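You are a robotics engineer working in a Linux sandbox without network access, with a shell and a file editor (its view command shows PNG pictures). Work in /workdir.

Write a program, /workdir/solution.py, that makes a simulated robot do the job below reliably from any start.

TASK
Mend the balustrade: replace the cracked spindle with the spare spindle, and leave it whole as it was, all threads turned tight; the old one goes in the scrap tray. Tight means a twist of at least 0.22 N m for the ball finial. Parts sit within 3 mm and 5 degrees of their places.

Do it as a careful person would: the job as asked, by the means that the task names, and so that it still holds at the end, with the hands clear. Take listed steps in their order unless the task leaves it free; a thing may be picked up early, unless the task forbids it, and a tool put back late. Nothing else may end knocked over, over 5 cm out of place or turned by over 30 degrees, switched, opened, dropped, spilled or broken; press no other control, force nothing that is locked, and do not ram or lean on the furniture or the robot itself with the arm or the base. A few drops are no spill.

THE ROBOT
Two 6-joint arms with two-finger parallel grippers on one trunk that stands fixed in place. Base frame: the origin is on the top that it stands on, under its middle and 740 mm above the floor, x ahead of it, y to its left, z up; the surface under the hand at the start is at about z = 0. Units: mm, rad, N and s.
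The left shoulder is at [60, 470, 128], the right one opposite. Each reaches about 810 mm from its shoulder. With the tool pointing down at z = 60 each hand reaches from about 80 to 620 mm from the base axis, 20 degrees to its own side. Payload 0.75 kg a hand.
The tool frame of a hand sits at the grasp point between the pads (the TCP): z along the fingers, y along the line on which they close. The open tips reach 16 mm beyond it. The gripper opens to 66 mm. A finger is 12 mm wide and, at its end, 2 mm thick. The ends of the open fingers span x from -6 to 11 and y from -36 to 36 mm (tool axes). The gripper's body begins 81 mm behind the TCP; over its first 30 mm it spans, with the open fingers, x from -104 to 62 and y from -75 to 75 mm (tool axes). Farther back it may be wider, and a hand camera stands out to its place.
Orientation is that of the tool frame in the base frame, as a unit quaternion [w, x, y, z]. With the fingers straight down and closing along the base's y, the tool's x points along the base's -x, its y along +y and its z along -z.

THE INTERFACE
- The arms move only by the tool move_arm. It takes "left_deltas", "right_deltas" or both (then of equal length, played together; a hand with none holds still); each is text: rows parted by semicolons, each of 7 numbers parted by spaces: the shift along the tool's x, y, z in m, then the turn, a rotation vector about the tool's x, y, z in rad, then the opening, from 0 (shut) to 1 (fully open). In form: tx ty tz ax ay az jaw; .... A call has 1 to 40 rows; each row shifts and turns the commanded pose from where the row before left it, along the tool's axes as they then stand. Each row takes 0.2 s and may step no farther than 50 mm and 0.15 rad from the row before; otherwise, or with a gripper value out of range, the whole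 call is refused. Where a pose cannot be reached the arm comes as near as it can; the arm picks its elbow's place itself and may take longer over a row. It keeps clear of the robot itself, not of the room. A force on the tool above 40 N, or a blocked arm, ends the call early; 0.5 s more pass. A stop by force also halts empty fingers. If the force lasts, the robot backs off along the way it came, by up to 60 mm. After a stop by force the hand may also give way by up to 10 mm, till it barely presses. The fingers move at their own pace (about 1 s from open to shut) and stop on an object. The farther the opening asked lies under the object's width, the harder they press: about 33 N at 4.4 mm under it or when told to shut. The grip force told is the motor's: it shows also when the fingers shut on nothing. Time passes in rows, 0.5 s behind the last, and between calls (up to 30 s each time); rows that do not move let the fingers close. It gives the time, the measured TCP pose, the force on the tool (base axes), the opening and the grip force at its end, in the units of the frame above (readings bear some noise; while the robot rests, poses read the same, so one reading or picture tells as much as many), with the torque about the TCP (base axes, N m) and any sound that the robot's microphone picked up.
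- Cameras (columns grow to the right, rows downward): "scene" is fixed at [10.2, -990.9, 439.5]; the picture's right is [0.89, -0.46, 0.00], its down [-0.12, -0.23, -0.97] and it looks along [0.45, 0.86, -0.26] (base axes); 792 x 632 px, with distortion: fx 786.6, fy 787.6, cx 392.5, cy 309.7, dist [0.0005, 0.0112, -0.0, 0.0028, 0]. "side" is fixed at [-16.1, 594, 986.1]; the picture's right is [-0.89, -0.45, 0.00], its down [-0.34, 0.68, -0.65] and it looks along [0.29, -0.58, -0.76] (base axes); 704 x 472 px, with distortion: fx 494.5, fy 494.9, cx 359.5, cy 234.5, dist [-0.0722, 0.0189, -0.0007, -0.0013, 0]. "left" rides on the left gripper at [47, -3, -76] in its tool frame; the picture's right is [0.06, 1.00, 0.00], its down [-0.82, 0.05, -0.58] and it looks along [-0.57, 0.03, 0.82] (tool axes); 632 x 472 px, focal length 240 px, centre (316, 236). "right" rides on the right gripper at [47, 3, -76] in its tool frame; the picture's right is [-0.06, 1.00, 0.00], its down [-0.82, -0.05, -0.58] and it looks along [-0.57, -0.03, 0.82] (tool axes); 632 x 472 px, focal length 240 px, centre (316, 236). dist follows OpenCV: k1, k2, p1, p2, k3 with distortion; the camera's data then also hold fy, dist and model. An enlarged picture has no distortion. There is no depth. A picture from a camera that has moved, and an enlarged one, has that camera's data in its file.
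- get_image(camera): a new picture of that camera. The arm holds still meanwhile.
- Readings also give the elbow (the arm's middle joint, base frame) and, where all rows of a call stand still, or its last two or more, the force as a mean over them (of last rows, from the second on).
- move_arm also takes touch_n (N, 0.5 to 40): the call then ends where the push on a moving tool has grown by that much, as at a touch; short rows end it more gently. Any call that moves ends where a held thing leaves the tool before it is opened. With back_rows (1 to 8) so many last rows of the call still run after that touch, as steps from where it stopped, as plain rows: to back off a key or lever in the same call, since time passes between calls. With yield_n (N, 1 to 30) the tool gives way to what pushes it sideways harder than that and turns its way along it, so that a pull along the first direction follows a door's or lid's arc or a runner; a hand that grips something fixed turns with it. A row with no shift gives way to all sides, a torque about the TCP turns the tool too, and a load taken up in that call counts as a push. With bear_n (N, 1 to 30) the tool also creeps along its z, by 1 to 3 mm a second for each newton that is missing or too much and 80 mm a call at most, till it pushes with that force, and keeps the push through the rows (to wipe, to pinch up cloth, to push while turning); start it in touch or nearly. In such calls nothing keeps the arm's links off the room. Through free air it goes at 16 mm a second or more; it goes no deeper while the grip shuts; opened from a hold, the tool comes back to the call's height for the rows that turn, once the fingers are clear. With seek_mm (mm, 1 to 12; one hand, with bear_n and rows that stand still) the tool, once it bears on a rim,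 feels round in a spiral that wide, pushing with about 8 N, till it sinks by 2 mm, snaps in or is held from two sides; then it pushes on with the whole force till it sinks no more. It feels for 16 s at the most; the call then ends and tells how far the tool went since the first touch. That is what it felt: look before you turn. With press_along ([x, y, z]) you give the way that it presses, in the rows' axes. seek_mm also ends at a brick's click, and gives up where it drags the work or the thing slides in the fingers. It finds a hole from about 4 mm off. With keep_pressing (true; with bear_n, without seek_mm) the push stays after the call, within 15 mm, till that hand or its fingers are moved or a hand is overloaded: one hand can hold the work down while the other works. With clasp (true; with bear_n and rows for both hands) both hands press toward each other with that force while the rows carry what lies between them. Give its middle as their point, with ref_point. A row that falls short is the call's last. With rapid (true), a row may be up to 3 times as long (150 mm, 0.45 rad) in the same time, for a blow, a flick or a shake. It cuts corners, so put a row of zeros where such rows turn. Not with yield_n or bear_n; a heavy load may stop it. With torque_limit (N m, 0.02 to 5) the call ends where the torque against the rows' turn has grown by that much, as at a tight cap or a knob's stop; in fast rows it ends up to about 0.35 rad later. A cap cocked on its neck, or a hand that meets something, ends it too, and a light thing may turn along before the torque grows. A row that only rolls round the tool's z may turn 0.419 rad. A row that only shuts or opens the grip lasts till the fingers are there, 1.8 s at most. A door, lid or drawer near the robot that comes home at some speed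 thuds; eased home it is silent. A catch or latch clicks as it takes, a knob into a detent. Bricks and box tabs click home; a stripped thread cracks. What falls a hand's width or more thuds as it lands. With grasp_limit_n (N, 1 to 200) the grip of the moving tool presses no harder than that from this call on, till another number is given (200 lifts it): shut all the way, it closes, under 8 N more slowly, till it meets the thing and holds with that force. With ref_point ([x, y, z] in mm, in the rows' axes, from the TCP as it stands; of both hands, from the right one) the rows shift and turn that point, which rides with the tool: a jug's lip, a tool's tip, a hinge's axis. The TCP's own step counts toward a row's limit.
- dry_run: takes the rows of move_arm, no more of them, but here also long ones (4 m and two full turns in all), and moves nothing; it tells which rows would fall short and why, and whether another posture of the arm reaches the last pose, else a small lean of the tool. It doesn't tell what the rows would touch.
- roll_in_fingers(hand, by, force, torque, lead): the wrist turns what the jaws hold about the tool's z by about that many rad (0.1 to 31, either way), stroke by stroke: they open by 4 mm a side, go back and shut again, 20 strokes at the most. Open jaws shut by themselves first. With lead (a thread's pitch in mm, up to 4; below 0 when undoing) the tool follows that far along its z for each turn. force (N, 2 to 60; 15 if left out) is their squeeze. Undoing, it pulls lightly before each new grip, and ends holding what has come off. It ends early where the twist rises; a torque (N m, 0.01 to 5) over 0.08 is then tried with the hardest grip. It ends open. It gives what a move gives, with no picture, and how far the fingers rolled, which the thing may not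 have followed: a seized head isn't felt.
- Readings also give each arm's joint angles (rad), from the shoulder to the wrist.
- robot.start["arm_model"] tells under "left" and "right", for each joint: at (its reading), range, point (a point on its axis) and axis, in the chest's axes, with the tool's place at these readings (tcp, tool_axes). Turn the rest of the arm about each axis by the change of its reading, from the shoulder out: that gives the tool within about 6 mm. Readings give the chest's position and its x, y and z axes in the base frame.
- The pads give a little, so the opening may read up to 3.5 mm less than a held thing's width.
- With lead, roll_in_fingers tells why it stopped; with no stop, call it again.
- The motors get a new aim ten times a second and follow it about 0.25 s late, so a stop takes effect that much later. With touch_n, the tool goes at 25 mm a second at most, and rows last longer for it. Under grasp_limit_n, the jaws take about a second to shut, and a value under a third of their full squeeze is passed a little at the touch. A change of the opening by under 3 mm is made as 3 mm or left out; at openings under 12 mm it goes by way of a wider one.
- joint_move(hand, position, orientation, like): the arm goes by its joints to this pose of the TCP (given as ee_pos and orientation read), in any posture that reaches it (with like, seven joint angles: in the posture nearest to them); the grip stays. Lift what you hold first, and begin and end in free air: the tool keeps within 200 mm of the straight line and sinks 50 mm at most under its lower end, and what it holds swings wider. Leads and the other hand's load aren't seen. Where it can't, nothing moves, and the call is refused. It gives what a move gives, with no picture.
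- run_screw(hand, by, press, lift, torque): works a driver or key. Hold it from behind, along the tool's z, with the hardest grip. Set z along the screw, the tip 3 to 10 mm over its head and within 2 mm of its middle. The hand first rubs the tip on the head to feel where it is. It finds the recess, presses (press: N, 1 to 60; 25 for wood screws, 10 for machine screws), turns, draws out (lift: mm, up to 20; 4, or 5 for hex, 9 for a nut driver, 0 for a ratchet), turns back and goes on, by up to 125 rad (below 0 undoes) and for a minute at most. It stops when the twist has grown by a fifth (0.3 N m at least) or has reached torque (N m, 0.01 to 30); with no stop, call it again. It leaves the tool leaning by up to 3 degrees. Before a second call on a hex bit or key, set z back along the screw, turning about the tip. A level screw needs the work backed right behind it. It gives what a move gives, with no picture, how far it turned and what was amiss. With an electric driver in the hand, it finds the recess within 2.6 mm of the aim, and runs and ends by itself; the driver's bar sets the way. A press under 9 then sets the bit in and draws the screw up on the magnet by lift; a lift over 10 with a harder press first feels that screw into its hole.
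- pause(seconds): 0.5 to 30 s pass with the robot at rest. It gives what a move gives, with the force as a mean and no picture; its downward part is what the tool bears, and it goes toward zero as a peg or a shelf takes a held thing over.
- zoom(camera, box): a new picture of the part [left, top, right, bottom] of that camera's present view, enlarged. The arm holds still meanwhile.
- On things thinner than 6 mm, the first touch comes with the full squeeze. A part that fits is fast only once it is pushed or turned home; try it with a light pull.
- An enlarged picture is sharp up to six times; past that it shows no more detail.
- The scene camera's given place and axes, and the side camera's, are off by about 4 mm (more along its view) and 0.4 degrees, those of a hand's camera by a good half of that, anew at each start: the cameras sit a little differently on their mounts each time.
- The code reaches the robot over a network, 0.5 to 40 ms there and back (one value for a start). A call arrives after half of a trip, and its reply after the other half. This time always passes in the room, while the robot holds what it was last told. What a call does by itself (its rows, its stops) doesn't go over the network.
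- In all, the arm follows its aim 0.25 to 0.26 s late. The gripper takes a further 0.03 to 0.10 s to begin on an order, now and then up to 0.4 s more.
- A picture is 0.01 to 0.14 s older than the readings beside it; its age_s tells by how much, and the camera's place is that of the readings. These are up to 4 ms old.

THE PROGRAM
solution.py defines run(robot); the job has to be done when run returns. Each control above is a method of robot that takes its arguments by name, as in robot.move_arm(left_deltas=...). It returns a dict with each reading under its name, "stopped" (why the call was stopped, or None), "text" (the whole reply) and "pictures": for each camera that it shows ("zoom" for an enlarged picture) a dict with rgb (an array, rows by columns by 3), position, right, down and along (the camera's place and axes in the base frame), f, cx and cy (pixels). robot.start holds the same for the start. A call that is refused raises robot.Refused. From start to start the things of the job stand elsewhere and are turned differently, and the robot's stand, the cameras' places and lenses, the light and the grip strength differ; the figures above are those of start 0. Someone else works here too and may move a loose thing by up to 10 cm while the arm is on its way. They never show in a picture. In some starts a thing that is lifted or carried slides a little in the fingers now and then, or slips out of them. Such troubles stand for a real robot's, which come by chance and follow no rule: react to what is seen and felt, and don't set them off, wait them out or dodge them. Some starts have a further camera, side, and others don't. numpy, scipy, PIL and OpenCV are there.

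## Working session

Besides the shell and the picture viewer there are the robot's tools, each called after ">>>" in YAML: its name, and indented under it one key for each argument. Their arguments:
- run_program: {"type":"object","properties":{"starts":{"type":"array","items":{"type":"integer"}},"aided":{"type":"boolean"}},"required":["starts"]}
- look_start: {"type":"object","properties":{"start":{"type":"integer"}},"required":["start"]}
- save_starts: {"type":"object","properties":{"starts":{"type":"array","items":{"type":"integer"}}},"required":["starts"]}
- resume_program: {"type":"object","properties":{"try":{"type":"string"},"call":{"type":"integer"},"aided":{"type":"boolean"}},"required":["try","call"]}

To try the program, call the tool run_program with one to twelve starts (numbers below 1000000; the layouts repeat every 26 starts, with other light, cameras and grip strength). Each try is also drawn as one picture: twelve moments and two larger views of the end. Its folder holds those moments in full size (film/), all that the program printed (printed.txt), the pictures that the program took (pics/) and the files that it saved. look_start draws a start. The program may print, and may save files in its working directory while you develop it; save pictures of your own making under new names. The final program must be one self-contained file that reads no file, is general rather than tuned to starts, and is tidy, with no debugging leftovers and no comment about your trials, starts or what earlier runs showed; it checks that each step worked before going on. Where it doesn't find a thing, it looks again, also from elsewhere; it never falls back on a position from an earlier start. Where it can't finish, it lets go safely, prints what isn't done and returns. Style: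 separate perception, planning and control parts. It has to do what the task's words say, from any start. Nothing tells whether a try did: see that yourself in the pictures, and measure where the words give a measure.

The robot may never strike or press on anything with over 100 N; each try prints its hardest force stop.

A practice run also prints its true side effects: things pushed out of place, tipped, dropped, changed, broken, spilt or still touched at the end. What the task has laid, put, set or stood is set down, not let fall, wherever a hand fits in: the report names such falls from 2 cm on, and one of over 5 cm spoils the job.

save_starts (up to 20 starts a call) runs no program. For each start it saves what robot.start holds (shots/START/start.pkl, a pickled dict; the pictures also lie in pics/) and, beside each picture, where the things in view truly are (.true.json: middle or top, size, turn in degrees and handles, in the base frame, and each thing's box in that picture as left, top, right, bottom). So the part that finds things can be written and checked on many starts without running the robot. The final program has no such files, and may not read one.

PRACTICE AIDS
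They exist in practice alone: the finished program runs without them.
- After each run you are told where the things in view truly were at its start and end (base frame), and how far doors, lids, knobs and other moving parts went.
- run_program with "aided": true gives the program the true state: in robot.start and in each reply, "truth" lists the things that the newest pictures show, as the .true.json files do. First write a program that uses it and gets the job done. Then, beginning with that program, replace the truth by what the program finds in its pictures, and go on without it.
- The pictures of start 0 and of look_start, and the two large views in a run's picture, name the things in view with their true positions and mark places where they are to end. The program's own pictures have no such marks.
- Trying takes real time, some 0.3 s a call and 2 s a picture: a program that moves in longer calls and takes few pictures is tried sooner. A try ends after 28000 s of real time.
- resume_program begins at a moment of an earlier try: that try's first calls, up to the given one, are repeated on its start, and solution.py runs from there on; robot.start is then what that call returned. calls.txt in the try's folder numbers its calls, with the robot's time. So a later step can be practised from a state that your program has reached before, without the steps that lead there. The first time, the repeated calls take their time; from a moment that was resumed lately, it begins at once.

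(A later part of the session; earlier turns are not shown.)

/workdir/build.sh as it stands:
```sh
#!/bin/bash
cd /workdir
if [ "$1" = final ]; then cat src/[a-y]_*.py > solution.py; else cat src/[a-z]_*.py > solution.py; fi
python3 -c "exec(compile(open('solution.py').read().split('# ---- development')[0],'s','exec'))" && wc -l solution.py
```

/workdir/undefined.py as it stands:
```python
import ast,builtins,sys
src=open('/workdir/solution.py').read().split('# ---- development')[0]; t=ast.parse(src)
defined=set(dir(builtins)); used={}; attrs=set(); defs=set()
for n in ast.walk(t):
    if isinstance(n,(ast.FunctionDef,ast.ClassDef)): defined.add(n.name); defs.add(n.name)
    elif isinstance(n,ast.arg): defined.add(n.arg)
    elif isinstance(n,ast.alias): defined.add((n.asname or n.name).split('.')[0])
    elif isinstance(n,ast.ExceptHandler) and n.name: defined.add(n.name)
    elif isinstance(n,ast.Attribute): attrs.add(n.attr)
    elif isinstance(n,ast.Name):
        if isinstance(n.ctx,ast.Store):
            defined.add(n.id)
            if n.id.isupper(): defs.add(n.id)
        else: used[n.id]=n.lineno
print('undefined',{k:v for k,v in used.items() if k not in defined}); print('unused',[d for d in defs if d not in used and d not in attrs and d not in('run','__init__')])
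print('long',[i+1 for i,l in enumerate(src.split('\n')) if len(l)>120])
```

```bash
cd /workdir && cat src/g_plan.py
```

```text
# ======================================================================================
# Planning: poses of the hand, routes and places to set things down
# ======================================================================================

# The outline of the open hand in the tool's frame, layer by layer from the fingertips back, as (xs, ys, z).
HAND_LAYERS = (((-6, 11), (-36, 0, 36), 16), ((-25, 25), (-68, 0, 68), -55),
               ((-35, 0, 30, 62), (-75, -37, 0, 37, 75), -78),
               ((-118, -90, -60), (-30, 0, 30), -95), ((-122,), (-30, 0, 30), -130))
HAND_POINTS = np.array([[x, y, z] for xs, ys, z in HAND_LAYERS for x in xs for y in ys], float)
BODY_POINTS = np.array([[x, y, z] for xs, ys, z in HAND_LAYERS[2:]
                        for x in np.linspace(xs[0], xs[-1], 7) for y in np.linspace(ys[0], ys[-1], 11)])
FINGER_TIPS = np.array([[-2.1, 0, 16.5], [8.1, 0, 16.5], [-10, 0, -6], [14, 0, -14]])
TURNS = np.array([0, 40, -40, 80, -80, 120, -120, 160, -160]) * DEG


def hand_pose(position, facing, lean=0.0):
    """Fingers down, the camera looking along the heading `facing` and the fingers leaning that way too."""
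    return frame(position, rot_z(facing) @ rot([0, -lean, 0]) @ np.diag([-1.0, 1.0, -1.0]))


def facing_of(pose):
    return np.arctan2(-pose[1, 0], -pose[0, 0])


def raised(pose, height):
    return shifted(pose, UP * max(height - pose[2, 3], 0))


def backed(pose, distance):
    return pose @ frame((0, 0, -distance))


def upright(place, grip, facing):
    """The tool's pose that stands a held, round thing upright at a place."""
    tool = hand_pose((0, 0, 0), facing)
    tool = frame((0, 0, 0), turning((tool @ grip)[:3, 2], UP)) @ tool
    return shifted(tool, place - (tool @ grip)[:3, 3])


def swept_points(part=None, grip=np.eye(4)):
    """Points that outline the hand and its load, in the tool's frame."""
    if part is None:
        return HAND_POINTS
    corners = np.mgrid[:2, :2, :2].reshape(3, -1).T * np.ptp(part.hull, axis=0) + part.hull.min(0)
    ribs = [np.linspace(corners[a], corners[a | bit], 12) for a in range(8) for bit in (1, 2, 4) if not a & bit]
    return np.vstack([HAND_POINTS, apply(grip, np.vstack(ribs))])


def finger_ribs(gap):
    """Points closely spaced over both fingers, in the tool's frame."""
    ribs = np.vstack([np.linspace(a, b, 24) for hull in FINGER_HULLS for k, a in enumerate(hull) for b in hull[:k]])
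    return np.vstack([finger_points(ribs, side, gap) for side in (-1, 1)])


def drawn_in(hand, pose):
    """The pose, or one a little nearer to the shoulder that the hand reaches."""
    back = -rot_z(hand.bearing(pose[:3, 3]))[:, 0]
    return next(filter(hand.reaches, (shifted(pose, shift * back) for shift in (0, 12, 24, 36))), pose)


def way_out(hand, pose, height, lane):
    """Two poses that lead from a pose up to a height and, where one is given, aside to a lane along the rail."""
    top = raised(pose, height)
    if lane is None:
        return [top, top]
    aside = [lane - pose[0, 3], 0, 0]
    return [top if hand.reaches(top) else drawn_in(hand, shifted(pose, aside)), drawn_in(hand, shifted(top, aside))]


def route_cost(room, hand, poses):
    """What speaks against going through the poses: length, low stretches and crowding. Infinite for a collision."""
    way = [pose for start, end in zip(poses, poses[1:]) for pose in hand.line(start, end)]
    swept = np.array([apply(pose, swept_points(hand.load, hand.grip)) for pose in way])
    parts, unknown = room.clearances(swept)
    track = np.array(way)[:, :2, 3]
    under_way = np.min([np.linalg.norm(track - pose[:2, 3], axis=1) for pose in (poses[0], poses[-1])], 0) > 30
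    if np.any(parts[under_way] < 3):
        return np.inf
    is_low = (swept[1:, :len(HAND_POINTS), 2].min(1) < 145) | (swept[1:, :, 2].min(1) < 60)
    low = np.linalg.norm(np.diff(track, axis=0), axis=1) @ is_low
    crowding = np.sum(3 * np.maximum(20 - parts, 0) ** 2 + np.maximum(24 - unknown, 0) ** 2)
    return crowding + 15 * len(way) + max(low - 60, 0)


def plan_route(room, hand, end):
    """Poses that lead up, across and to above the end, as low and short as leaves room all the way."""
    start, least, best = hand.pose, np.inf, None
    for lift in np.arange(0, 330, 20.0):
        height = min(start[2, 3], end[2, 3]) + lift
        for lane in (None, -60, 60, -100, 100):
            poses = way_out(hand, start, height, lane) + way_out(hand, end, height, lane)[::-1]
            if hand.reaches(*(pose for pose in poses if not np.allclose(pose, start))):
                cost = route_cost(room, hand, [start, *poses, end]) + (0 if lane is None else 60)
                if cost < least:
                    least, best = cost, poses
        if least < 2 * lift + np.linalg.norm((end - start)[:2, 3]):
            break
    return best


def plan_lookout(room, hand, place, height, facing):
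    """A pose to look at a place from: above it, or as near to that as the arm reaches with room around it."""
    points, back = swept_points(hand.load, hand.grip), -rot_z(hand.bearing(place))[:, 0]
    poses = [hand_pose(place * [1, 1, 0] + (height + lift) * UP + shift * back + [ahead, 0, 0], facing)
             for shift in range(0, 500, 20) for lift, ahead in ((0, 0), (50, 0), (0, 80), (100, 0))]
    return next((pose for pose in poses if hand.reaches(pose) and room.clearance(apply(pose, points)) > 15), hand.pose)


def plan_parking(room, hand, part, grip, near):
    """The tool's pose for setting a held finial or rail on the table near a place, with room to take it from above.

    A finial that cannot be stood up from this grip is laid where there is room for a slanting one."""
    points, places, options = swept_points(part, grip), room.free_places(), []
    if isinstance(part, Rail):
        tools = [frame(axes=rot_z(heading(part.pose) + turn)) @ inverse(grip) for turn in TURNS / 2]
    elif tilt(grip) > 125 * DEG:
        tools = [upright(np.zeros(3), grip, hand.bearing(near) + turn) for turn in TURNS]
    else:
        tools = [hand_pose((BALL_RADIUS + 1.5) * UP, hand.bearing(near) + turn) for turn in TURNS[3:5]]
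        points = np.vstack([points @ rot([0, lean * DEG, 0]) for lean in (-48, 0, 48)])
    places = places[np.linalg.norm((places - near)[:, :2], axis=1) < 400]
    for rank, tool in enumerate(tools):
        plumb = hand_pose(tool[:3, 3], facing_of(tool))
        room_left = room.clearance(places[:, None] + np.vstack([apply(tool, points), apply(plumb, HAND_POINTS)]))
        score = np.minimum(room_left, 40) - 0.06 * np.linalg.norm((places - near)[:, :2], axis=1) - 1.5 * rank
        options += [(score[k], places[k], tool, plumb) for k in np.flatnonzero(room_left > 10)]
    for _, place, tool, plumb in sorted(options, key=lambda option: -option[0]):
        if hand.reaches(*(raised(shifted(pose, place), height) for height in (230, 0) for pose in (plumb, tool))):
            return shifted(tool, place)
    return None


def list_beds(room, hand, near, count=12):
    """Free stretches of the table in the hand's reach, the nearest first, as poses whose y runs along them."""
    places, line = room.free_places()[::3], np.outer(np.linspace(-70, 70, 8), [0, 1, 0])
    beds = (frame(place, rot_z(turn)) for place in places[np.argsort(np.linalg.norm(places - near, axis=1))]
            for turn in (0, 90 * DEG))
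    beds = (bed for bed in beds
            if room.clearance(apply(bed, line)) > 45 and hand.reaches(hand_pose(bed[:3, 3] + 200 * UP, 0)))
    return [bed for _, bed in zip(range(count), beds)]


def plan_laying(room, hand, beds):
    """Poses that set a held spindle's foot on one of the beds and then let it swing down flat along the bed's y."""
    foot = apply(hand.grip, -TENON * UP)
    length, backward = np.linalg.norm(foot), foot[0] > 0
    slant = np.clip(38 * DEG - np.arctan2(abs(foot[0]), foot[2]), 0, 34 * DEG)
    offsets = length - (TENON + HEAD) / 2 - np.array([0, 12, 24])
    ends = [hand_pose(apply(bed, [0, side * offset, 18]), heading(bed) + side * (90 if backward else -90) * DEG,
                      -lean if backward else lean)
            for bed in beds for lean in (slant, slant / 2) for offset in offsets for side in (-1, 1)]
    end = roomiest(room, reachable(hand, ends, 110), BODY_POINTS)
    if end is None:
        return None
    ahead = rot_z(facing_of(end))[:, 0] * (1 if backward else -1)
    flat = np.arcsin(14 / length)
    steep = max(np.arcsin(-(end[:3, :3] @ foot)[2] / length), flat)
    return [shifted(end, length * ((np.cos(slope) - np.cos(flat)) * ahead + (np.sin(slope) - np.sin(flat)) * UP))
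            for slope in np.linspace(steep, flat, 6)]


def slanting_grasps(part, height, leans):
    """Poses that take a lying, round thing at a height along its axis, the fingers leaning toward its foot."""
    point, floor = apply(part.pose, height * UP), apply(part.pose, part.hull)[:, 2].min()
    footward = np.arctan2(-part.pose[1, 2], -part.pose[0, 2])
    poses = [hand_pose(point, footward + np.pi * (lean < 0), lean * DEG) for lean in leans]
    too_deep = [max(floor, 0) + 2 - apply(pose, FINGER_TIPS)[:, 2].min() for pose in poses]
    return [backed(pose, max(depth, 0) / -pose[2, 2]) for pose, depth in zip(poses, too_deep)]


def list_grasps(hand, part):
    """Poses of the hand that take a part, the best first."""
    bearing = hand.bearing(part.place)
    if isinstance(part, Rail):
        return [part.pose @ hand_pose(19.5 * UP, hand.inward() + turn) for turn in (0, np.pi) if not part.lies]
    if isinstance(part, Finial):
        if part.lies:
            *slanting, straight = slanting_grasps(part, BALL_HEIGHT, (48, 42, -38, 0))
            return slanting + [straight @ frame(axes=rot_z(turn * DEG)) for turn in (0, 180, 35, -35, 145, -145)]
        ball = part.place + BALL_HEIGHT * UP
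        if part.seated:
            return [backed(hand_pose(ball, -np.sign(part.place[1]) * 90 * DEG), 2)]
        return [backed(hand_pose(ball, bearing + turn, lean * DEG), 2) for lean in (0, 30, -35) for turn in TURNS]
    sound = part.shapes[0].stuff == 'pale'
    if part.lies and sound:
        return slanting_grasps(part, COLLAR, (-32, 45, -25, 35))
    if part.lies:
        return [pose for height in (COLLAR, BELLY) for pose in slanting_grasps(part, height, (-15, 15, -1, 0, 30))]
    collar = apply(part.pose, COLLAR * UP)
    if part.leans and part.seated:
        return [hand_pose(collar + 5 * UP, hand.inward() + turn) for turn in (0, np.pi)]
    straight = [hand_pose(collar + 2 * UP, bearing + turn) for turn in TURNS]
    return straight * sound + [backed(hand_pose(collar, bearing, lean * DEG), 4) for lean in range(14, 36, 2)]


def reachable(hand, poses, hover=40.0):
    return [pose for pose in poses if hand.reaches(pose, backed(pose, 40), shifted(pose, hover * UP))]


def roomiest(room, poses, points=HAND_POINTS):
    """Of poses in the order of preference, the one with the most room around it."""
    scores = [min(room.clearance(apply(pose, points), 4), 35) - 8 * k / len(poses) for k, pose in enumerate(poses)]
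    return poses[int(np.argmax(scores))] if poses else None


def plan_grasp(room, hand, part, tried):
    """The best grasp in the hand's reach, or None, and the opening for it: narrower where the fingers lack room."""
    body = np.vstack([BODY_POINTS, BODY_POINTS - 20 * UP, BODY_POINTS - 40 * UP])
    grasps = [pose for pose in reachable(hand, list_grasps(hand, part)) if room.clearances(apply(pose, body), 4)[0] > 4]
    if isinstance(part, Finial) and not part.lies:
        grasps = [pose for pose in grasps if tilt(pose) > 175 * DEG] or grasps
    untried = [pose for pose in grasps if all(apart(pose, other) > 12 for other in tried)]
    if untried or isinstance(part, Rail) and part.dropped:
        grasps = untried
    for gap in (part.width + 24, part.width + 13):
        costs = [room.brushing(apply(pose, finger_ribs(gap))) for pose in grasps]
        if min(costs, default=0) == 0:
            break
    return roomiest(room, [pose for pose, cost in zip(grasps, costs) if cost <= 1.2 * min(costs)]), gap


def plan_drag(room, hand, rail):
    """A pose, or None, with shut fingertips on a loose rail, and the stroke that frees it or tips it off its side."""
    away = max(heading(rail.pose) + np.array([0, np.pi]),
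               key=lambda way: room.clearance(rail.place + 70 * rot_z(way)[:, :1].T))
    height = apply(rail.pose, rail.hull)[:, 2].max()
    spots = apply(rail.pose, [[0, y, 8] for y in SEATS[1:3]]) * [1, 1, 0] + height * UP
    poses = [backed(hand_pose(spot, away + np.pi * (lean > 0), lean * DEG), 16)
             for lean in (25, -25, 40) for spot in spots]
    poses = [pose for pose in reachable(hand, poses) if room.clearances(apply(pose, BODY_POINTS), 4)[0] > 4]
    return roomiest(room, poses, BODY_POINTS), rot_z(away)[:, 0] * (-30 if rail.lies else 70)
```

```bash
cd /workdir && cat src/h_arm.py; awk '{n=substr($1,2)+0} n>=374&&n<=402' runs/030_start6010/log.txt | grep -v -E "refine|search|locate" | sed -E 's/ +/ /g' | cut -c1-260
```

```text
# ======================================================================================
# Control
# ======================================================================================


class Trouble(Exception):
    """A step did not work."""


class Lost(Trouble):
    """A part is no longer where it was thought to be."""

    def __init__(self, part, reason):
        super().__init__(f'the {part.name} {reason}')
        self.part = part


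# Which parts of the pose (shift x, y, z, turn x, y, z) a move corrects from the readings.
FREE, BLIND = np.ones(6), np.zeros(6)
GUIDED, STEERED = np.array([1, 1, 0, 1, 1, 1]), np.array([1, 1, 0, 0, 0, 1])


class Arm:
    """Moves one tool to true poses in the work frame, in spite of its joints' friction."""
    FULL_GAP = 66.0

    def __init__(self, robot, side):
        self.robot, self.side, self.sign = robot, side, 1 if side == 'left' else -1
        chest = frame(robot.start['chest position'], np.array(robot.start['chest axes']).T)
        self.kinematics = Kinematics(robot.start['arm_model'][side], chest)
        self.calibration = Calibration(self.kinematics, np.eye(4))
        self.opening, self.squeeze = self.FULL_GAP, 200
        self.lead, self.roughness = np.zeros(6), np.ones(6)
        self.note(robot.start)
        self.aimed = self.reading

    def note(self, reply):
        w, *xyz = reply[f'{self.side}_orientation']
        self.reading = frame(reply[f'{self.side}_ee_pos'], Rotation.from_quat([*xyz, w]).as_matrix())
        self.gap = reply[f'{self.side}_finger_gap']
        self.push, self.torque = reply[f'{self.side}_ft_force'][2], reply[f'{self.side}_moment'][2]
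        self.stopped = reply['stopped']

    @property
    def pose(self):
        return self.calibration.true(self.reading)

    def angles(self, reading):
        return self.kinematics.solve(reading, False)

    def reaches(self, *poses):
        return all(self.kinematics.solve(self.calibration.aim(pose)) is not None for pose in poses)

    def shoulder(self):
        return apply(self.calibration.base(), self.kinematics.shoulder)

    def bearing(self, point):
        """The heading from the shoulder to a point: facing that way, the wrist is in the middle of its range."""
        away = point - self.shoulder()
        return np.arctan2(away[1], away[0])

    def inward(self):
        """The heading along the rail that leads away from this arm."""
        return np.copysign(90 * DEG, self.bearing(np.zeros(3)))

    def between(self, start, end, pace):
        """Readings along a straight line, turning the way that the wrist allows."""
        roll = self.angles(end)[5] - self.angles(start)[5]
        roll *= np.sign(self.kinematics.axes[5] @ self.kinematics.home[:3, 2])
        swing = rotvec(end[:3, :3] @ rot_z(-roll) @ start[:3, :3].T)
        shift = end[:3, 3] - start[:3, 3]
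        turn = np.linalg.norm(swing + roll * start[:3, 2]) + 0.3 * np.linalg.norm(swing)
        count = int(np.ceil(max(np.linalg.norm(shift) / pace, turn / 0.11, 1e-6)))
        return [frame(start[:3, 3] + share * shift, rot(share * swing) @ start[:3, :3] @ rot_z(share * roll))
                for share in np.arange(1, count + 1) / count]

    def line(self, start, end):
        """Roughly the poses that a move between two poses passes."""
        base = self.calibration.base()
        return [base @ pose for pose in self.between(inverse(base) @ start, inverse(base) @ end, 15)]

    def friction(self, reading):
        """By how much each joint trails its command; the shoulder's friction grows with its load."""
        stretch = np.linalg.norm(reading[:2, 3] - self.kinematics.shoulder[:2])
        return self.roughness * [3.5, np.clip(0.04 * stretch - 7, 4, 14), 5.5, 1.2, 1.2, 4.0] / 1000

    def command(self, reading):
        """What the motors are told for the arm to stand at this reading."""
        return nudged(reading, self.kinematics.jacobian(self.angles(reading)) @ (self.lead * self.friction(reading)))

    def row(self, step=np.eye(4)):
        numbers = [*step[:3, 3] / 1000, *rotvec(step[:3, :3]), self.opening / self.FULL_GAP]
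        return ' '.join(f'{number:.6f}' for number in numbers)

    def play(self, rows, **options):
        for first in range(0, len(rows), 40):
            deltas = {f'{self.side}_deltas': '; '.join(rows[first:first + 40])}
            self.note(self.robot.move_arm(**deltas, grasp_limit_n=self.squeeze, **options))
            if self.stopped:
                self.lead, self.aimed = np.zeros(6), self.reading
                return

    def move(self, *poses, pace=30.0, mode=FREE):
        """Go through the poses in straight lines, at `pace` mm a row."""
        last = nudged(self.aimed, mode * difference(self.reading, self.aimed))
        rows, told, start = [], self.command(last), self.angles(last)
        for pose in poses:
            for reading in self.between(last, self.calibration.aim(pose), pace):
                self.lead = np.clip(self.lead + (self.angles(reading) - self.angles(last)) / 0.0025, -1, 1)
                rows.append(self.row(inverse(told) @ self.command(reading)))
                last, told = reading, self.command(reading)
        self.aimed = last
        self.play(rows + [self.row()] * (len(rows) > 2))
        if self.stopped:
            raise Trouble(f'the {self.side} arm was stopped: {self.stopped}')
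        if mode is FREE and np.abs(self.angles(last) - start).max() < 0.06:
            short = (self.angles(last) - self.angles(self.reading)) * self.lead * (np.abs(self.lead) > 0.9)
            growth = 1 + 0.12 * np.clip(short / self.friction(last), -1, 1)
            self.roughness = np.clip(self.roughness * growth, 0.6, 1.8)

    def miss(self, pose):
        """How far the tool is from a pose, in mm and degrees."""
        step = difference(pose, self.pose)
        return np.linalg.norm(step[:3]), np.linalg.norm(step[3:]) / DEG

    def settle(self, pose, within=(2.0, 0.8), tries=4):
        """Correct the tool's pose in free air until it is near enough."""
        for _ in range(tries):
            if np.all(np.less(self.miss(pose), within)):
                return
            self.move(pose, pace=15)

    def approach(self, pose, distances=(16, 9, 5, 2, 0)):
        """Close in along the fingers in short steps, so that the joints keep turning one way."""
        for distance in distances:
            self.move(backed(pose, distance), pace=12)

    def sink(self, start, depth, mode=GUIDED, force=4.0):
        """Go down from a pose in short steps, until the tool meets something or is told to be `depth` lower."""
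        heights, idle = [self.pose[2, 3]] * 5, self.push
        for count, step in enumerate(np.arange(2.0, depth + 1, 2)):
            self.move(shifted(start, -step * UP), pace=4, mode=mode)
            heights.append(self.pose[2, 3])
            pressing = self.push - idle > force and heights[-3] - heights[-1] < 1.5
            if count and pressing or count > 3 and heights[-6] - heights[-1] < 2:
                return

    def set_jaws(self, opening, squeeze=200):
        self.opening, self.squeeze = opening, squeeze
        self.play([self.row()] * 3)

    def twist(self, angle, rise=0.0, step=0.35, **options):
        """Turn the downward tool anticlockwise about its own axis while it rises."""
        count = int(np.ceil(abs(angle) / step))
        self.aimed = self.aimed @ frame((0, 0, -rise), rot_z(-angle))
        self.play([self.row(frame((0, 0, -rise / count), rot_z(-angle / count)))] * count, **options)


class Hand(Arm):
    """An arm with its camera and what it holds."""

    def __init__(self, robot, side):
        self.load, self.grip = None, np.eye(4)
        self.mount, self.table = CAMERA_MOUNTS[side], np.zeros(3)
        super().__init__(robot, side)

    def snap(self):
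        return View(self.robot.get_image(camera=self.side)['pictures'][self.side])

    def play(self, rows, **options):
        super().play(rows, **options)
        if self.load:
            self.load.pose = self.pose @ self.grip
        if self.load and self.gap < 0.6 * self.load.width:
            part, self.load = self.load, None
            raise Lost(part, 'slipped out of the fingers')

    def take(self, part, squeeze=200):
        self.set_jaws(0, squeeze)
        if not -6 < self.gap - part.width < 4:
            self.set_jaws(min(part.width + 24, self.FULL_GAP))
            raise Lost(part, 'did not come between the fingers')
        part.measured = False
        self.load, self.grip = part, inverse(self.pose) @ part.pose

    def holds_aslant(self):
        return self.grip[2, 2] > -np.cos(12 * DEG)

    def let_go(self):
        part, self.load = self.load, None
        self.set_jaws(part.width + 20)

    def back_off(self, height=45.0):
        self.move(shifted(self.pose, height * UP), pace=15)

    def ease_off(self):
        """Stop pressing, and come up a little the way the tool went down."""
        self.move(shifted(self.calibration.true(self.aimed), 12 * UP), pace=5, mode=BLIND)

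    def rise(self, height):
        """Draw the load straight up, pulling harder step by step if it sticks."""
        start = self.pose
        for step in (*range(4, int(height), 6), height, height):
            if self.pose[2, 3] < start[2, 3] + step - 3:
                self.move(shifted(start, min(step, self.pose[2, 3] - start[2, 3] + 8) * UP), pace=6)
        self.settle(shifted(start, height * UP), (3, 1.5), 3)
        if self.pose[2, 3] < start[2, 3] + height - 6:
            raise Trouble(f'the {self.load.name} is stuck')

    def comes_up(self):
        """Try the load with a light pull, and ease off again if it is fast."""
        before, aimed = self.pose, self.calibration.true(self.aimed)
        self.move(shifted(before, 6 * UP), mode=BLIND)
        if self.pose[2, 3] > before[2, 3] + 1.5:
            return True
        self.move(aimed, mode=BLIND)
        return False
[374] evidence 1.3 [-69. 45.7 0. ] top rail [-69. 46. 8.] yaw -90.0 tilt 0
[374] spot rail True [-69. 45.7 0. ] rv[0. 0. 0.5] tilt 0 mid [-69. 45.7 8. ] top rail [-69. 46. 8.] yaw -90.0 tilt 0
[374] >> reach_for rail
[374] >> drag rail
[375] route right [-127 -18 233] [-76 17 71] -> [-75.5 16.6 50.5] face 0.5 tilt 25.0 room 51 50
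[383] TROUBLE in reach_for the rail could not be taken as it lay
[383] TROUBLE in pick_up the rail could not be taken as it lay
[383] TROUBLE in fit_rail the rail could not be taken as it lay
[383] >> recover 
[385] >> fit_rail
[385] >> pick_up rail
[385] >> find rail
[385] route right [-145 17 118] [-100 17 118] [-100 46 230] [-69 46 230] -> [-69. 45.7 230. ] face 0.5 tilt 0.0 room 75 35
[390] spot_seated rail False [-69. 45.7 0. ] rv[0. 0. 0.5] tilt 0 mid [-69. 45.7 8. ] top rail [-75. 45. 8.] yaw -90.0 tilt 0
[390] evidence 1.5 [-75.5 45.8 2.8] top rail [-75. 45. 8.] yaw -90.0 tilt 0
[390] evidence 1.4 [-75.1 45.5 -0.1] top rail [-75. 45. 8.] yaw -90.0 tilt 0
[390] evidence 1.4 [-75.8 44.6 5. ] top rail [-75. 45. 8.] yaw -90.0 tilt 0
[390] evidence 1.5 [-75.6 46.3 4.2] top rail [-75. 45. 8.] yaw -90.0 tilt 0
[390] spot rail True [-75.1 45.5 -0.1] rv[-0. 0. 0.1] tilt 0 mid [-75.1 45.5 7.9] top rail [-75. 45. 8.] yaw -90.0 tilt 0
[390] >> reach_for rail
[390] >> drag rail
[391] route right [-68 46 230] [-82 16 70] -> [-81.8 16.5 50.4] face 0.1 tilt 25.0 room 51 65
[400] TROUBLE in reach_for the rail could not be taken as it lay
[400] TROUBLE in pick_up the rail could not be taken as it lay
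[400] TROUBLE in fit_rail the rail could not be taken as it lay
[400] >> recover 
[402] >> fit_rail
[402] >> pick_up rail
[402] >> find rail
[402] route right [-152 16 117] [-100 16 117] [-100 45 230] [-75 45 230] -> [-75.1 45.5 230. ] face 0.1 tilt 0.0 room 75 20
```

```bash
cd /workdir && ./build.sh final && python3 undefined.py; cp solution.py bak/final_v3.py; grep -n -i -E "truth|debug|pickle|open\(|start[0-9]|trial" solution.py | head
```

```text
2095 solution.py
undefined {}
unused []
long []
```

>>> run_program:
  starts: [7001,7002,7003,7004,7005,7006,7007,7008,7009,7010,7011,7012]

```text
start 7001: the program ran to its end; ended at 1212 s after 689 calls; force stops 0; side effects: none; picture: runs/031_start7001/film.png
truly, at the start (base frame, mm): spindle middle [285.0, -13.0, 71.0], turned -90.0 degrees; spindle middle [285.0, -71.0, 71.0], turned -90.0 degrees; spare spindle middle [285.0, -386.0, 75.0], turned -116.0 degrees; spindle middle [285.0, -187.0, 71.0], turned -90.0 degrees; top rail middle [285.0, -100.0, 130.0], turned -90.0 degrees; ball finial middle [285.0, 45.0, 159.0], turned -90.0 degrees; ball finial middle [285.0, -245.0, 159.0], turned -90.0 degrees; cracked spindle middle [285.0, -129.0, 71.0], turned -90.0 degrees; gallery scrap top [285.0, 245.0, 4.0], turned -90.0 degrees; drilled block middle [285.0, -386.0, 13.0], turned -116.0 degrees; leaflet middle [531.0, -394.0, 133.0], turned -83.0 degrees; scrap tray middle [285.0, 245.0, 18.0], turned -90.0 degrees
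truly, at the end (base frame, mm): spindle middle [285.0, -13.0, 71.0], turned -90.0 degrees; spindle middle [285.0, -71.0, 71.0], turned -90.0 degrees; spare spindle middle [285.0, -129.0, 71.0], turned -46.0 degrees; spindle middle [285.0, -187.0, 71.0], turned -90.0 degrees; top rail middle [285.0, -100.0, 130.0], turned -90.0 degrees; ball finial middle [285.0, 45.0, 160.0], turned 92.0 degrees; ball finial middle [285.0, -245.0, 160.0], turned 177.0 degrees; cracked spindle middle [285.0, 251.0, 14.0], turned -2.0 degrees; gallery scrap top [285.0, 245.0, 4.0], turned -90.0 degrees; drilled block middle [285.0, -385.0, 13.0], turned -116.0 degrees; scrap tray middle [285.0, 245.0, 18.0], turned -90.0 degrees; leaflet middle [531.0, -394.0, 133.0], turned -83.0 degrees

start 7002: the program ran to its end; ended at 1235 s after 689 calls; force stops 0; side effects: none; picture: runs/031_start7002/film.png
truly, at the start (base frame, mm): spindle middle [235.0, -13.0, 71.0], turned -90.0 degrees; spindle middle [235.0, -71.0, 71.0], turned -90.0 degrees; spare spindle middle [309.0, -367.0, 75.0], turned -96.0 degrees; spindle middle [235.0, -187.0, 71.0], turned -90.0 degrees; top rail middle [235.0, -100.0, 130.0], turned -90.0 degrees; ball finial middle [235.0, 45.0, 159.0], turned -90.0 degrees; ball finial middle [235.0, -245.0, 159.0], turned -90.0 degrees; cracked spindle middle [235.0, -129.0, 71.0], turned -90.0 degrees; gallery scrap top [235.0, 245.0, 4.0], turned -90.0 degrees; drilled block middle [309.0, -367.0, 13.0], turned -96.0 degrees; leaflet middle [481.0, -431.0, 133.0], turned -90.0 degrees; scrap tray middle [235.0, 245.0, 18.0], turned -90.0 degrees
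truly, at the end (base frame, mm): spindle middle [235.0, -13.0, 71.0], turned -90.0 degrees; spindle middle [235.0, -71.0, 71.0], turned -90.0 degrees; spare spindle middle [235.0, -129.0, 71.0], turned -28.0 degrees; spindle middle [235.0, -187.0, 71.0], turned -90.0 degrees; top rail middle [235.0, -100.0, 130.0], turned -90.0 degrees; ball finial middle [235.0, 45.0, 160.0], turned 93.0 degrees; ball finial middle [235.0, -245.0, 160.0], turned 120.0 degrees; cracked spindle middle [235.0, 250.0, 14.0], turned -3.0 degrees; gallery scrap top [235.0, 245.0, 4.0], turned -90.0 degrees; drilled block middle [309.0, -367.0, 13.0], turned -96.0 degrees; leaflet middle [481.0, -431.0, 133.0], turned -90.0 degrees; scrap tray middle [235.0, 245.0, 18.0], turned -90.0 degrees

start 7003: the program ran to its end; ended at 1226 s after 683 calls; force stops 0; side effects: none; picture: runs/031_start7003/film.png
truly, at the start (base frame, mm): spindle middle [285.0, 37.0, 71.0], turned -90.0 degrees; spindle middle [285.0, -21.0, 71.0], turned -90.0 degrees; spare spindle middle [339.0, -344.0, 75.0], turned -87.0 degrees; spindle middle [285.0, -137.0, 71.0], turned -90.0 degrees; top rail middle [285.0, -50.0, 130.0], turned -90.0 degrees; ball finial middle [285.0, 95.0, 159.0], turned -90.0 degrees; ball finial middle [285.0, -195.0, 159.0], turned -90.0 degrees; cracked spindle middle [285.0, -79.0, 71.0], turned -90.0 degrees; gallery scrap top [285.0, 295.0, 4.0], turned -90.0 degrees; drilled block middle [339.0, -344.0, 13.0], turned -87.0 degrees; scrap tray middle [285.0, 295.0, 18.0], turned -90.0 degrees
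truly, at the end (base frame, mm): spindle middle [285.0, 37.0, 71.0], turned -90.0 degrees; spindle middle [285.0, -21.0, 71.0], turned -90.0 degrees; spare spindle middle [285.0, -79.0, 71.0], turned -20.0 degrees; spindle middle [285.0, -137.0, 71.0], turned -90.0 degrees; top rail middle [284.0, -50.0, 130.0], turned -90.0 degrees; ball finial middle [285.0, 95.0, 159.0], turned 100.0 degrees; ball finial middle [285.0, -195.0, 159.0], turned 120.0 degrees; cracked spindle middle [283.0, 300.0, 14.0], turned -2.0 degrees; gallery scrap top [285.0, 295.0, 4.0], turned -90.0 degrees; drilled block middle [338.0, -344.0, 13.0], turned -87.0 degrees; scrap tray middle [285.0, 295.0, 18.0], turned -90.0 degrees

start 7004: the program ran to its end; ended at 1205 s after 670 calls; force stops 0; side effects: none; picture: runs/031_start7004/film.png
truly, at the start (base frame, mm): spindle middle [285.0, 37.0, 71.0], turned -90.0 degrees; spindle middle [285.0, -21.0, 71.0], turned -90.0 degrees; spare spindle middle [231.0, -372.0, 75.0], turned -64.0 degrees; spindle middle [285.0, -137.0, 71.0], turned -90.0 degrees; top rail middle [285.0, -50.0, 130.0], turned -90.0 degrees; ball finial middle [285.0, 95.0, 159.0], turned -90.0 degrees; ball finial middle [285.0, -195.0, 159.0], turned -90.0 degrees; cracked spindle middle [285.0, -79.0, 71.0], turned -90.0 degrees; gallery scrap top [285.0, 295.0, 4.0], turned -90.0 degrees; drilled block middle [231.0, -372.0, 13.0], turned -64.0 degrees; scrap tray middle [285.0, 295.0, 18.0], turned -90.0 degrees
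truly, at the end (base frame, mm): spindle middle [285.0, 37.0, 71.0], turned -90.0 degrees; spindle middle [285.0, -21.0, 71.0], turned -90.0 degrees; spare spindle middle [285.0, -79.0, 71.0], turned -5.0 degrees; spindle middle [285.0, -137.0, 71.0], turned -90.0 degrees; top rail middle [284.0, -49.0, 130.0], turned -90.0 degrees; ball finial middle [285.0, 95.0, 159.0], turned 95.0 degrees; ball finial middle [285.0, -195.0, 159.0], turned 136.0 degrees; cracked spindle middle [284.0, 300.0, 14.0], turned -3.0 degrees; gallery scrap top [285.0, 295.0, 4.0], turned -90.0 degrees; drilled block middle [232.0, -372.0, 13.0], turned -64.0 degrees; scrap tray middle [285.0, 295.0, 18.0], turned -90.0 degrees; leaflet middle [594.0, -440.0, 133.0], turned -99.0 degrees

start 7005: the program ran to its end; ended at 1227 s after 687 calls; force stops 0; side effects: none; picture: runs/031_start7005/film.png
truly, at the start (base frame, mm): spindle middle [285.0, 37.0, 71.0], turned -90.0 degrees; spindle middle [285.0, -21.0, 71.0], turned -90.0 degrees; spare spindle middle [148.0, -244.0, 75.0], turned -64.0 degrees; spindle middle [285.0, -137.0, 71.0], turned -90.0 degrees; top rail middle [285.0, -50.0, 130.0], turned -90.0 degrees; ball finial middle [285.0, 95.0, 159.0], turned -90.0 degrees; ball finial middle [285.0, -195.0, 159.0], turned -90.0 degrees; cracked spindle middle [285.0, -79.0, 71.0], turned -90.0 degrees; gallery scrap top [285.0, 295.0, 4.0], turned -90.0 degrees; drilled block middle [148.0, -244.0, 13.0], turned -64.0 degrees; scrap tray middle [285.0, 295.0, 18.0], turned -90.0 degrees; leaflet middle [593.0, -407.0, 133.0], turned -79.0 degrees
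truly, at the end (base frame, mm): spindle middle [285.0, 37.0, 71.0], turned -90.0 degrees; spindle middle [285.0, -21.0, 71.0], turned -90.0 degrees; spare spindle middle [285.0, -79.0, 71.0], turned -42.0 degrees; spindle middle [285.0, -137.0, 71.0], turned -90.0 degrees; top rail middle [285.0, -51.0, 130.0], turned -90.0 degrees; ball finial middle [285.0, 95.0, 159.0], turned -4.0 degrees; ball finial middle [285.0, -195.0, 159.0], turned 132.0 degrees; cracked spindle middle [284.0, 301.0, 14.0], turned -3.0 degrees; gallery scrap top [285.0, 295.0, 4.0], turned -90.0 degrees; scrap tray middle [285.0, 295.0, 18.0], turned -90.0 degrees; drilled block middle [148.0, -244.0, 13.0], turned -64.0 degrees; leaflet middle [593.0, -407.0, 133.0], turned -79.0 degrees

start 7006: the program ran to its end; ended at 1200 s after 662 calls; force stops 0; side effects: none; picture: runs/031_start7006/film.png
truly, at the start (base frame, mm): spindle middle [285.0, 37.0, 71.0], turned -90.0 degrees; spindle middle [285.0, -21.0, 71.0], turned -90.0 degrees; spare spindle middle [278.0, -359.0, 75.0], turned -57.0 degrees; spindle middle [285.0, -137.0, 71.0], turned -90.0 degrees; top rail middle [285.0, -50.0, 130.0], turned -90.0 degrees; ball finial middle [285.0, 95.0, 159.0], turned -90.0 degrees; ball finial middle [285.0, -195.0, 159.0], turned -90.0 degrees; cracked spindle middle [285.0, -79.0, 71.0], turned -90.0 degrees; gallery scrap top [285.0, 295.0, 4.0], turned -90.0 degrees; drilled block middle [278.0, -359.0, 13.0], turned -57.0 degrees; scrap tray middle [285.0, 295.0, 18.0], turned -90.0 degrees
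truly, at the end (base frame, mm): spindle middle [285.0, 37.0, 71.0], turned -90.0 degrees; spindle middle [285.0, -21.0, 71.0], turned -90.0 degrees; spare spindle middle [285.0, -79.0, 71.0], turned 6.0 degrees; spindle middle [285.0, -137.0, 71.0], turned -90.0 degrees; top rail middle [285.0, -50.0, 130.0], turned -90.0 degrees; ball finial middle [285.0, 95.0, 160.0], turned 96.0 degrees; ball finial middle [285.0, -195.0, 160.0], turned 143.0 degrees; cracked spindle middle [283.0, 300.0, 14.0], turned -3.0 degrees; gallery scrap top [285.0, 295.0, 4.0], turned -90.0 degrees; drilled block middle [278.0, -359.0, 13.0], turned -57.0 degrees; scrap tray middle [285.0, 295.0, 18.0], turned -90.0 degrees

start 7007: the program ran to its end; ended at 1309 s after 730 calls; force stops 1, the hardest at 40 N; side effects: none; picture: runs/031_start7007/film.png
truly, at the start (base frame, mm): spindle middle [135.0, -13.0, 71.0], turned -90.0 degrees; spindle middle [135.0, -71.0, 71.0], turned -90.0 degrees; spare spindle middle [9.0, -256.0, 75.0], turned -102.0 degrees; spindle middle [135.0, -187.0, 71.0], turned -90.0 degrees; top rail middle [135.0, -100.0, 130.0], turned -90.0 degrees; ball finial middle [135.0, 45.0, 159.0], turned -90.0 degrees; ball finial middle [135.0, -245.0, 159.0], turned -90.0 degrees; cracked spindle middle [135.0, -129.0, 71.0], turned -90.0 degrees; leaflet middle [392.0, -386.0, 133.0], turned -106.0 degrees; scrap tray middle [135.0, 245.0, 18.0], turned -90.0 degrees
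truly, at the end (base frame, mm): spindle middle [135.0, -13.0, 71.0], turned -90.0 degrees; spindle middle [135.0, -71.0, 71.0], turned -90.0 degrees; spare spindle middle [135.0, -129.0, 71.0], turned -114.0 degrees; spindle middle [135.0, -187.0, 71.0], turned -90.0 degrees; top rail middle [136.0, -101.0, 130.0], turned -90.0 degrees; ball finial middle [135.0, 45.0, 159.0], turned 87.0 degrees; ball finial middle [135.0, -245.0, 159.0], turned 35.0 degrees; cracked spindle middle [133.0, 264.0, 14.0], turned 177.0 degrees; leaflet middle [392.0, -386.0, 133.0], turned -106.0 degrees; scrap tray middle [135.0, 246.0, 18.0], turned -90.0 degrees; drilled block middle [9.0, -256.0, 13.0], turned -102.0 degrees

start 7008: the program ran to its end; ended at 1219 s after 693 calls; force stops 0; side effects: none; picture: runs/031_start7008/film.png
truly, at the start (base frame, mm): spindle middle [285.0, 37.0, 71.0], turned -90.0 degrees; spindle middle [285.0, -21.0, 71.0], turned -90.0 degrees; spare spindle middle [218.0, -281.0, 75.0], turned -104.0 degrees; spindle middle [285.0, -137.0, 71.0], turned -90.0 degrees; top rail middle [285.0, -50.0, 130.0], turned -90.0 degrees; ball finial middle [285.0, 95.0, 159.0], turned -90.0 degrees; ball finial middle [285.0, -195.0, 159.0], turned -90.0 degrees; cracked spindle middle [285.0, -79.0, 71.0], turned -90.0 degrees; gallery scrap top [285.0, 295.0, 4.0], turned -90.0 degrees; drilled block middle [218.0, -281.0, 13.0], turned -104.0 degrees; scrap tray middle [285.0, 295.0, 18.0], turned -90.0 degrees
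truly, at the end (base frame, mm): spindle middle [285.0, 37.0, 71.0], turned -90.0 degrees; spindle middle [285.0, -21.0, 71.0], turned -90.0 degrees; spare spindle middle [285.0, -79.0, 71.0], turned -64.0 degrees; spindle middle [285.0, -137.0, 71.0], turned -90.0 degrees; top rail middle [286.0, -50.0, 130.0], turned -90.0 degrees; ball finial middle [285.0, 95.0, 160.0], turned 134.0 degrees; ball finial middle [285.0, -195.0, 160.0], turned 147.0 degrees; cracked spindle middle [285.0, 299.0, 14.0], turned -3.0 degrees; gallery scrap top [285.0, 295.0, 4.0], turned -90.0 degrees; drilled block middle [218.0, -281.0, 13.0], turned -104.0 degrees; scrap tray middle [285.0, 295.0, 18.0], turned -90.0 degrees

start 7009: the program ran to its end; ended at 1229 s after 692 calls; force stops 0; side effects: none; picture: runs/031_start7009/film.png
truly, at the start (base frame, mm): spindle middle [235.0, -13.0, 71.0], turned -90.0 degrees; spindle middle [235.0, -71.0, 71.0], turned -90.0 degrees; spare spindle middle [308.0, -361.0, 75.0], turned -80.0 degrees; spindle middle [235.0, -187.0, 71.0], turned -90.0 degrees; top rail middle [235.0, -100.0, 130.0], turned -90.0 degrees; ball finial middle [235.0, 45.0, 159.0], turned -90.0 degrees; ball finial middle [235.0, -245.0, 159.0], turned -90.0 degrees; cracked spindle middle [235.0, -129.0, 71.0], turned -90.0 degrees; gallery scrap top [235.0, 245.0, 4.0], turned -90.0 degrees; drilled block middle [308.0, -361.0, 13.0], turned -80.0 degrees; scrap tray middle [235.0, 245.0, 18.0], turned -90.0 degrees; leaflet middle [588.0, -470.0, 133.0], turned -82.0 degrees
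truly, at the end (base frame, mm): spindle middle [235.0, -13.0, 71.0], turned -90.0 degrees; spindle middle [235.0, -71.0, 71.0], turned -90.0 degrees; spare spindle middle [235.0, -129.0, 71.0], turned -14.0 degrees; spindle middle [235.0, -187.0, 71.0], turned -90.0 degrees; top rail middle [235.0, -100.0, 130.0], turned -90.0 degrees; ball finial middle [235.0, 45.0, 160.0], turned 127.0 degrees; ball finial middle [235.0, -245.0, 160.0], turned 82.0 degrees; cracked spindle middle [242.0, 248.0, 14.0], turned -4.0 degrees; gallery scrap top [241.0, 244.0, 4.0], turned -91.0 degrees; drilled block middle [308.0, -361.0, 13.0], turned -80.0 degrees; scrap tray middle [241.0, 244.0, 18.0], turned -91.0 degrees; leaflet middle [588.0, -470.0, 133.0], turned -82.0 degrees

start 7010: the program ran to its end; ended at 1243 s after 672 calls; force stops 0; side effects: none; picture: runs/031_start7010/film.png
truly, at the start (base frame, mm): spindle middle [135.0, -13.0, 71.0], turned -90.0 degrees; spindle middle [135.0, -71.0, 71.0], turned -90.0 degrees; spare spindle middle [-4.0, -308.0, 75.0], turned -98.0 degrees; spindle middle [135.0, -187.0, 71.0], turned -90.0 degrees; top rail middle [135.0, -100.0, 130.0], turned -90.0 degrees; ball finial middle [135.0, 45.0, 159.0], turned -90.0 degrees; ball finial middle [135.0, -245.0, 159.0], turned -90.0 degrees; cracked spindle middle [135.0, -129.0, 71.0], turned -90.0 degrees; gallery scrap top [135.0, 245.0, 4.0], turned -90.0 degrees; leaflet middle [405.0, -336.0, 133.0], turned -89.0 degrees; scrap tray middle [135.0, 245.0, 18.0], turned -90.0 degrees; drilled block middle [-4.0, -308.0, 13.0], turned -98.0 degrees
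truly, at the end (base frame, mm): spindle middle [135.0, -13.0, 71.0], turned -90.0 degrees; spindle middle [135.0, -71.0, 71.0], turned -90.0 degrees; spare spindle middle [135.0, -129.0, 71.0], turned -122.0 degrees; spindle middle [135.0, -187.0, 71.0], turned -90.0 degrees; top rail middle [135.0, -100.0, 130.0], turned -90.0 degrees; ball finial middle [135.0, 45.0, 159.0], turned -151.0 degrees; ball finial middle [135.0, -245.0, 160.0], turned 125.0 degrees; cracked spindle middle [134.0, 260.0, 14.0], turned 177.0 degrees; gallery scrap top [135.0, 245.0, 4.0], turned -90.0 degrees; leaflet middle [405.0, -336.0, 133.0], turned -89.0 degrees; scrap tray middle [135.0, 245.0, 18.0], turned -90.0 degrees; drilled block middle [-5.0, -308.0, 13.0], turned -98.0 degrees

start 7011: the program ran to its end; ended at 1301 s after 713 calls; force stops 0; side effects: none; picture: runs/031_start7011/film.png
truly, at the start (base frame, mm): spindle middle [285.0, 37.0, 71.0], turned -90.0 degrees; spindle middle [285.0, -21.0, 71.0], turned -90.0 degrees; spare spindle middle [231.0, -323.0, 75.0], turned -122.0 degrees; spindle middle [285.0, -137.0, 71.0], turned -90.0 degrees; top rail middle [285.0, -50.0, 130.0], turned -90.0 degrees; ball finial middle [285.0, 95.0, 159.0], turned -90.0 degrees; ball finial middle [285.0, -195.0, 159.0], turned -90.0 degrees; cracked spindle middle [285.0, -79.0, 71.0], turned -90.0 degrees; gallery scrap top [285.0, 295.0, 4.0], turned -90.0 degrees; drilled block middle [231.0, -323.0, 13.0], turned -122.0 degrees; scrap tray middle [285.0, 295.0, 18.0], turned -90.0 degrees
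truly, at the end (base frame, mm): spindle middle [285.0, 37.0, 71.0], turned -90.0 degrees; spindle middle [285.0, -21.0, 71.0], turned -90.0 degrees; spare spindle middle [285.0, -79.0, 71.0], turned -74.0 degrees; spindle middle [285.0, -137.0, 71.0], turned -90.0 degrees; top rail middle [285.0, -49.0, 130.0], turned -90.0 degrees; ball finial middle [285.0, 95.0, 159.0], turned 86.0 degrees; ball finial middle [285.0, -195.0, 159.0], turned 106.0 degrees; cracked spindle middle [284.0, 299.0, 14.0], turned -3.0 degrees; gallery scrap top [285.0, 295.0, 4.0], turned -90.0 degrees; drilled block middle [231.0, -323.0, 13.0], turned -122.0 degrees; scrap tray middle [285.0, 295.0, 18.0], turned -90.0 degrees; leaflet middle [581.0, -441.0, 133.0], turned -83.0 degrees

start 7012: the program ran to its end; ended at 1185 s after 662 calls; force stops 0; side effects: none; picture: runs/031_start7012/film.png
truly, at the start (base frame, mm): spindle middle [285.0, 37.0, 71.0], turned -90.0 degrees; spindle middle [285.0, -21.0, 71.0], turned -90.0 degrees; spare spindle middle [249.0, -361.0, 75.0], turned -75.0 degrees; spindle middle [285.0, -137.0, 71.0], turned -90.0 degrees; top rail middle [285.0, -50.0, 130.0], turned -90.0 degrees; ball finial middle [285.0, 95.0, 159.0], turned -90.0 degrees; ball finial middle [285.0, -195.0, 159.0], turned -90.0 degrees; cracked spindle middle [285.0, -79.0, 71.0], turned -90.0 degrees; gallery scrap top [285.0, 295.0, 4.0], turned -90.0 degrees; scrap tray middle [285.0, 295.0, 18.0], turned -90.0 degrees; drilled block middle [249.0, -361.0, 13.0], turned -75.0 degrees; leaflet middle [629.0, -261.0, 133.0], turned -110.0 degrees
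truly, at the end (base frame, mm): spindle middle [285.0, 37.0, 71.0], turned -90.0 degrees; spindle middle [285.0, -21.0, 71.0], turned -90.0 degrees; spare spindle middle [285.0, -79.0, 71.0], turned -15.0 degrees; spindle middle [285.0, -137.0, 71.0], turned -90.0 degrees; top rail middle [285.0, -50.0, 130.0], turned -90.0 degrees; ball finial middle [285.0, 95.0, 159.0], turned 90.0 degrees; ball finial middle [285.0, -195.0, 160.0], turned 109.0 degrees; cracked spindle middle [284.0, 300.0, 14.0], turned -2.0 degrees; gallery scrap top [285.0, 295.0, 4.0], turned -90.0 degrees; drilled block middle [248.0, -361.0, 13.0], turned -75.0 degrees; scrap tray middle [285.0, 295.0, 18.0], turned -90.0 degrees
```

```bash
cd /workdir && for s in runs/031_*; do echo "$s: $(wc -c < $s/printed.txt) $(cat $s/printed.txt | head -3)"; done; ls runs/031_start7007; ls runs/031_start7007/pics | wc -l; grep -n -i -E "stop|force" runs/031_start7007/calls.txt | cut -c1-250 | head -20; sed -n 1,5p runs/031_start7007/calls.txt | cut -c1-300
```

```text
runs/031_start7001: 0 
runs/031_start7002: 0 
runs/031_start7003: 0 
runs/031_start7004: 0 
runs/031_start7005: 0 
runs/031_start7006: 0 
runs/031_start7007: 0 
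runs/031_start7008: 0 
runs/031_start7009: 0 
runs/031_start7010: 0 
runs/031_start7011: 0 
runs/031_start7012: 0 
calls.txt
film
film.png
pics
printed.txt
solution.py
136
1 1.1 s move_arm
2 3.5 s move_arm
3 3.5 s get_image
4 5.0 s move_arm
5 5.0 s get_image
```

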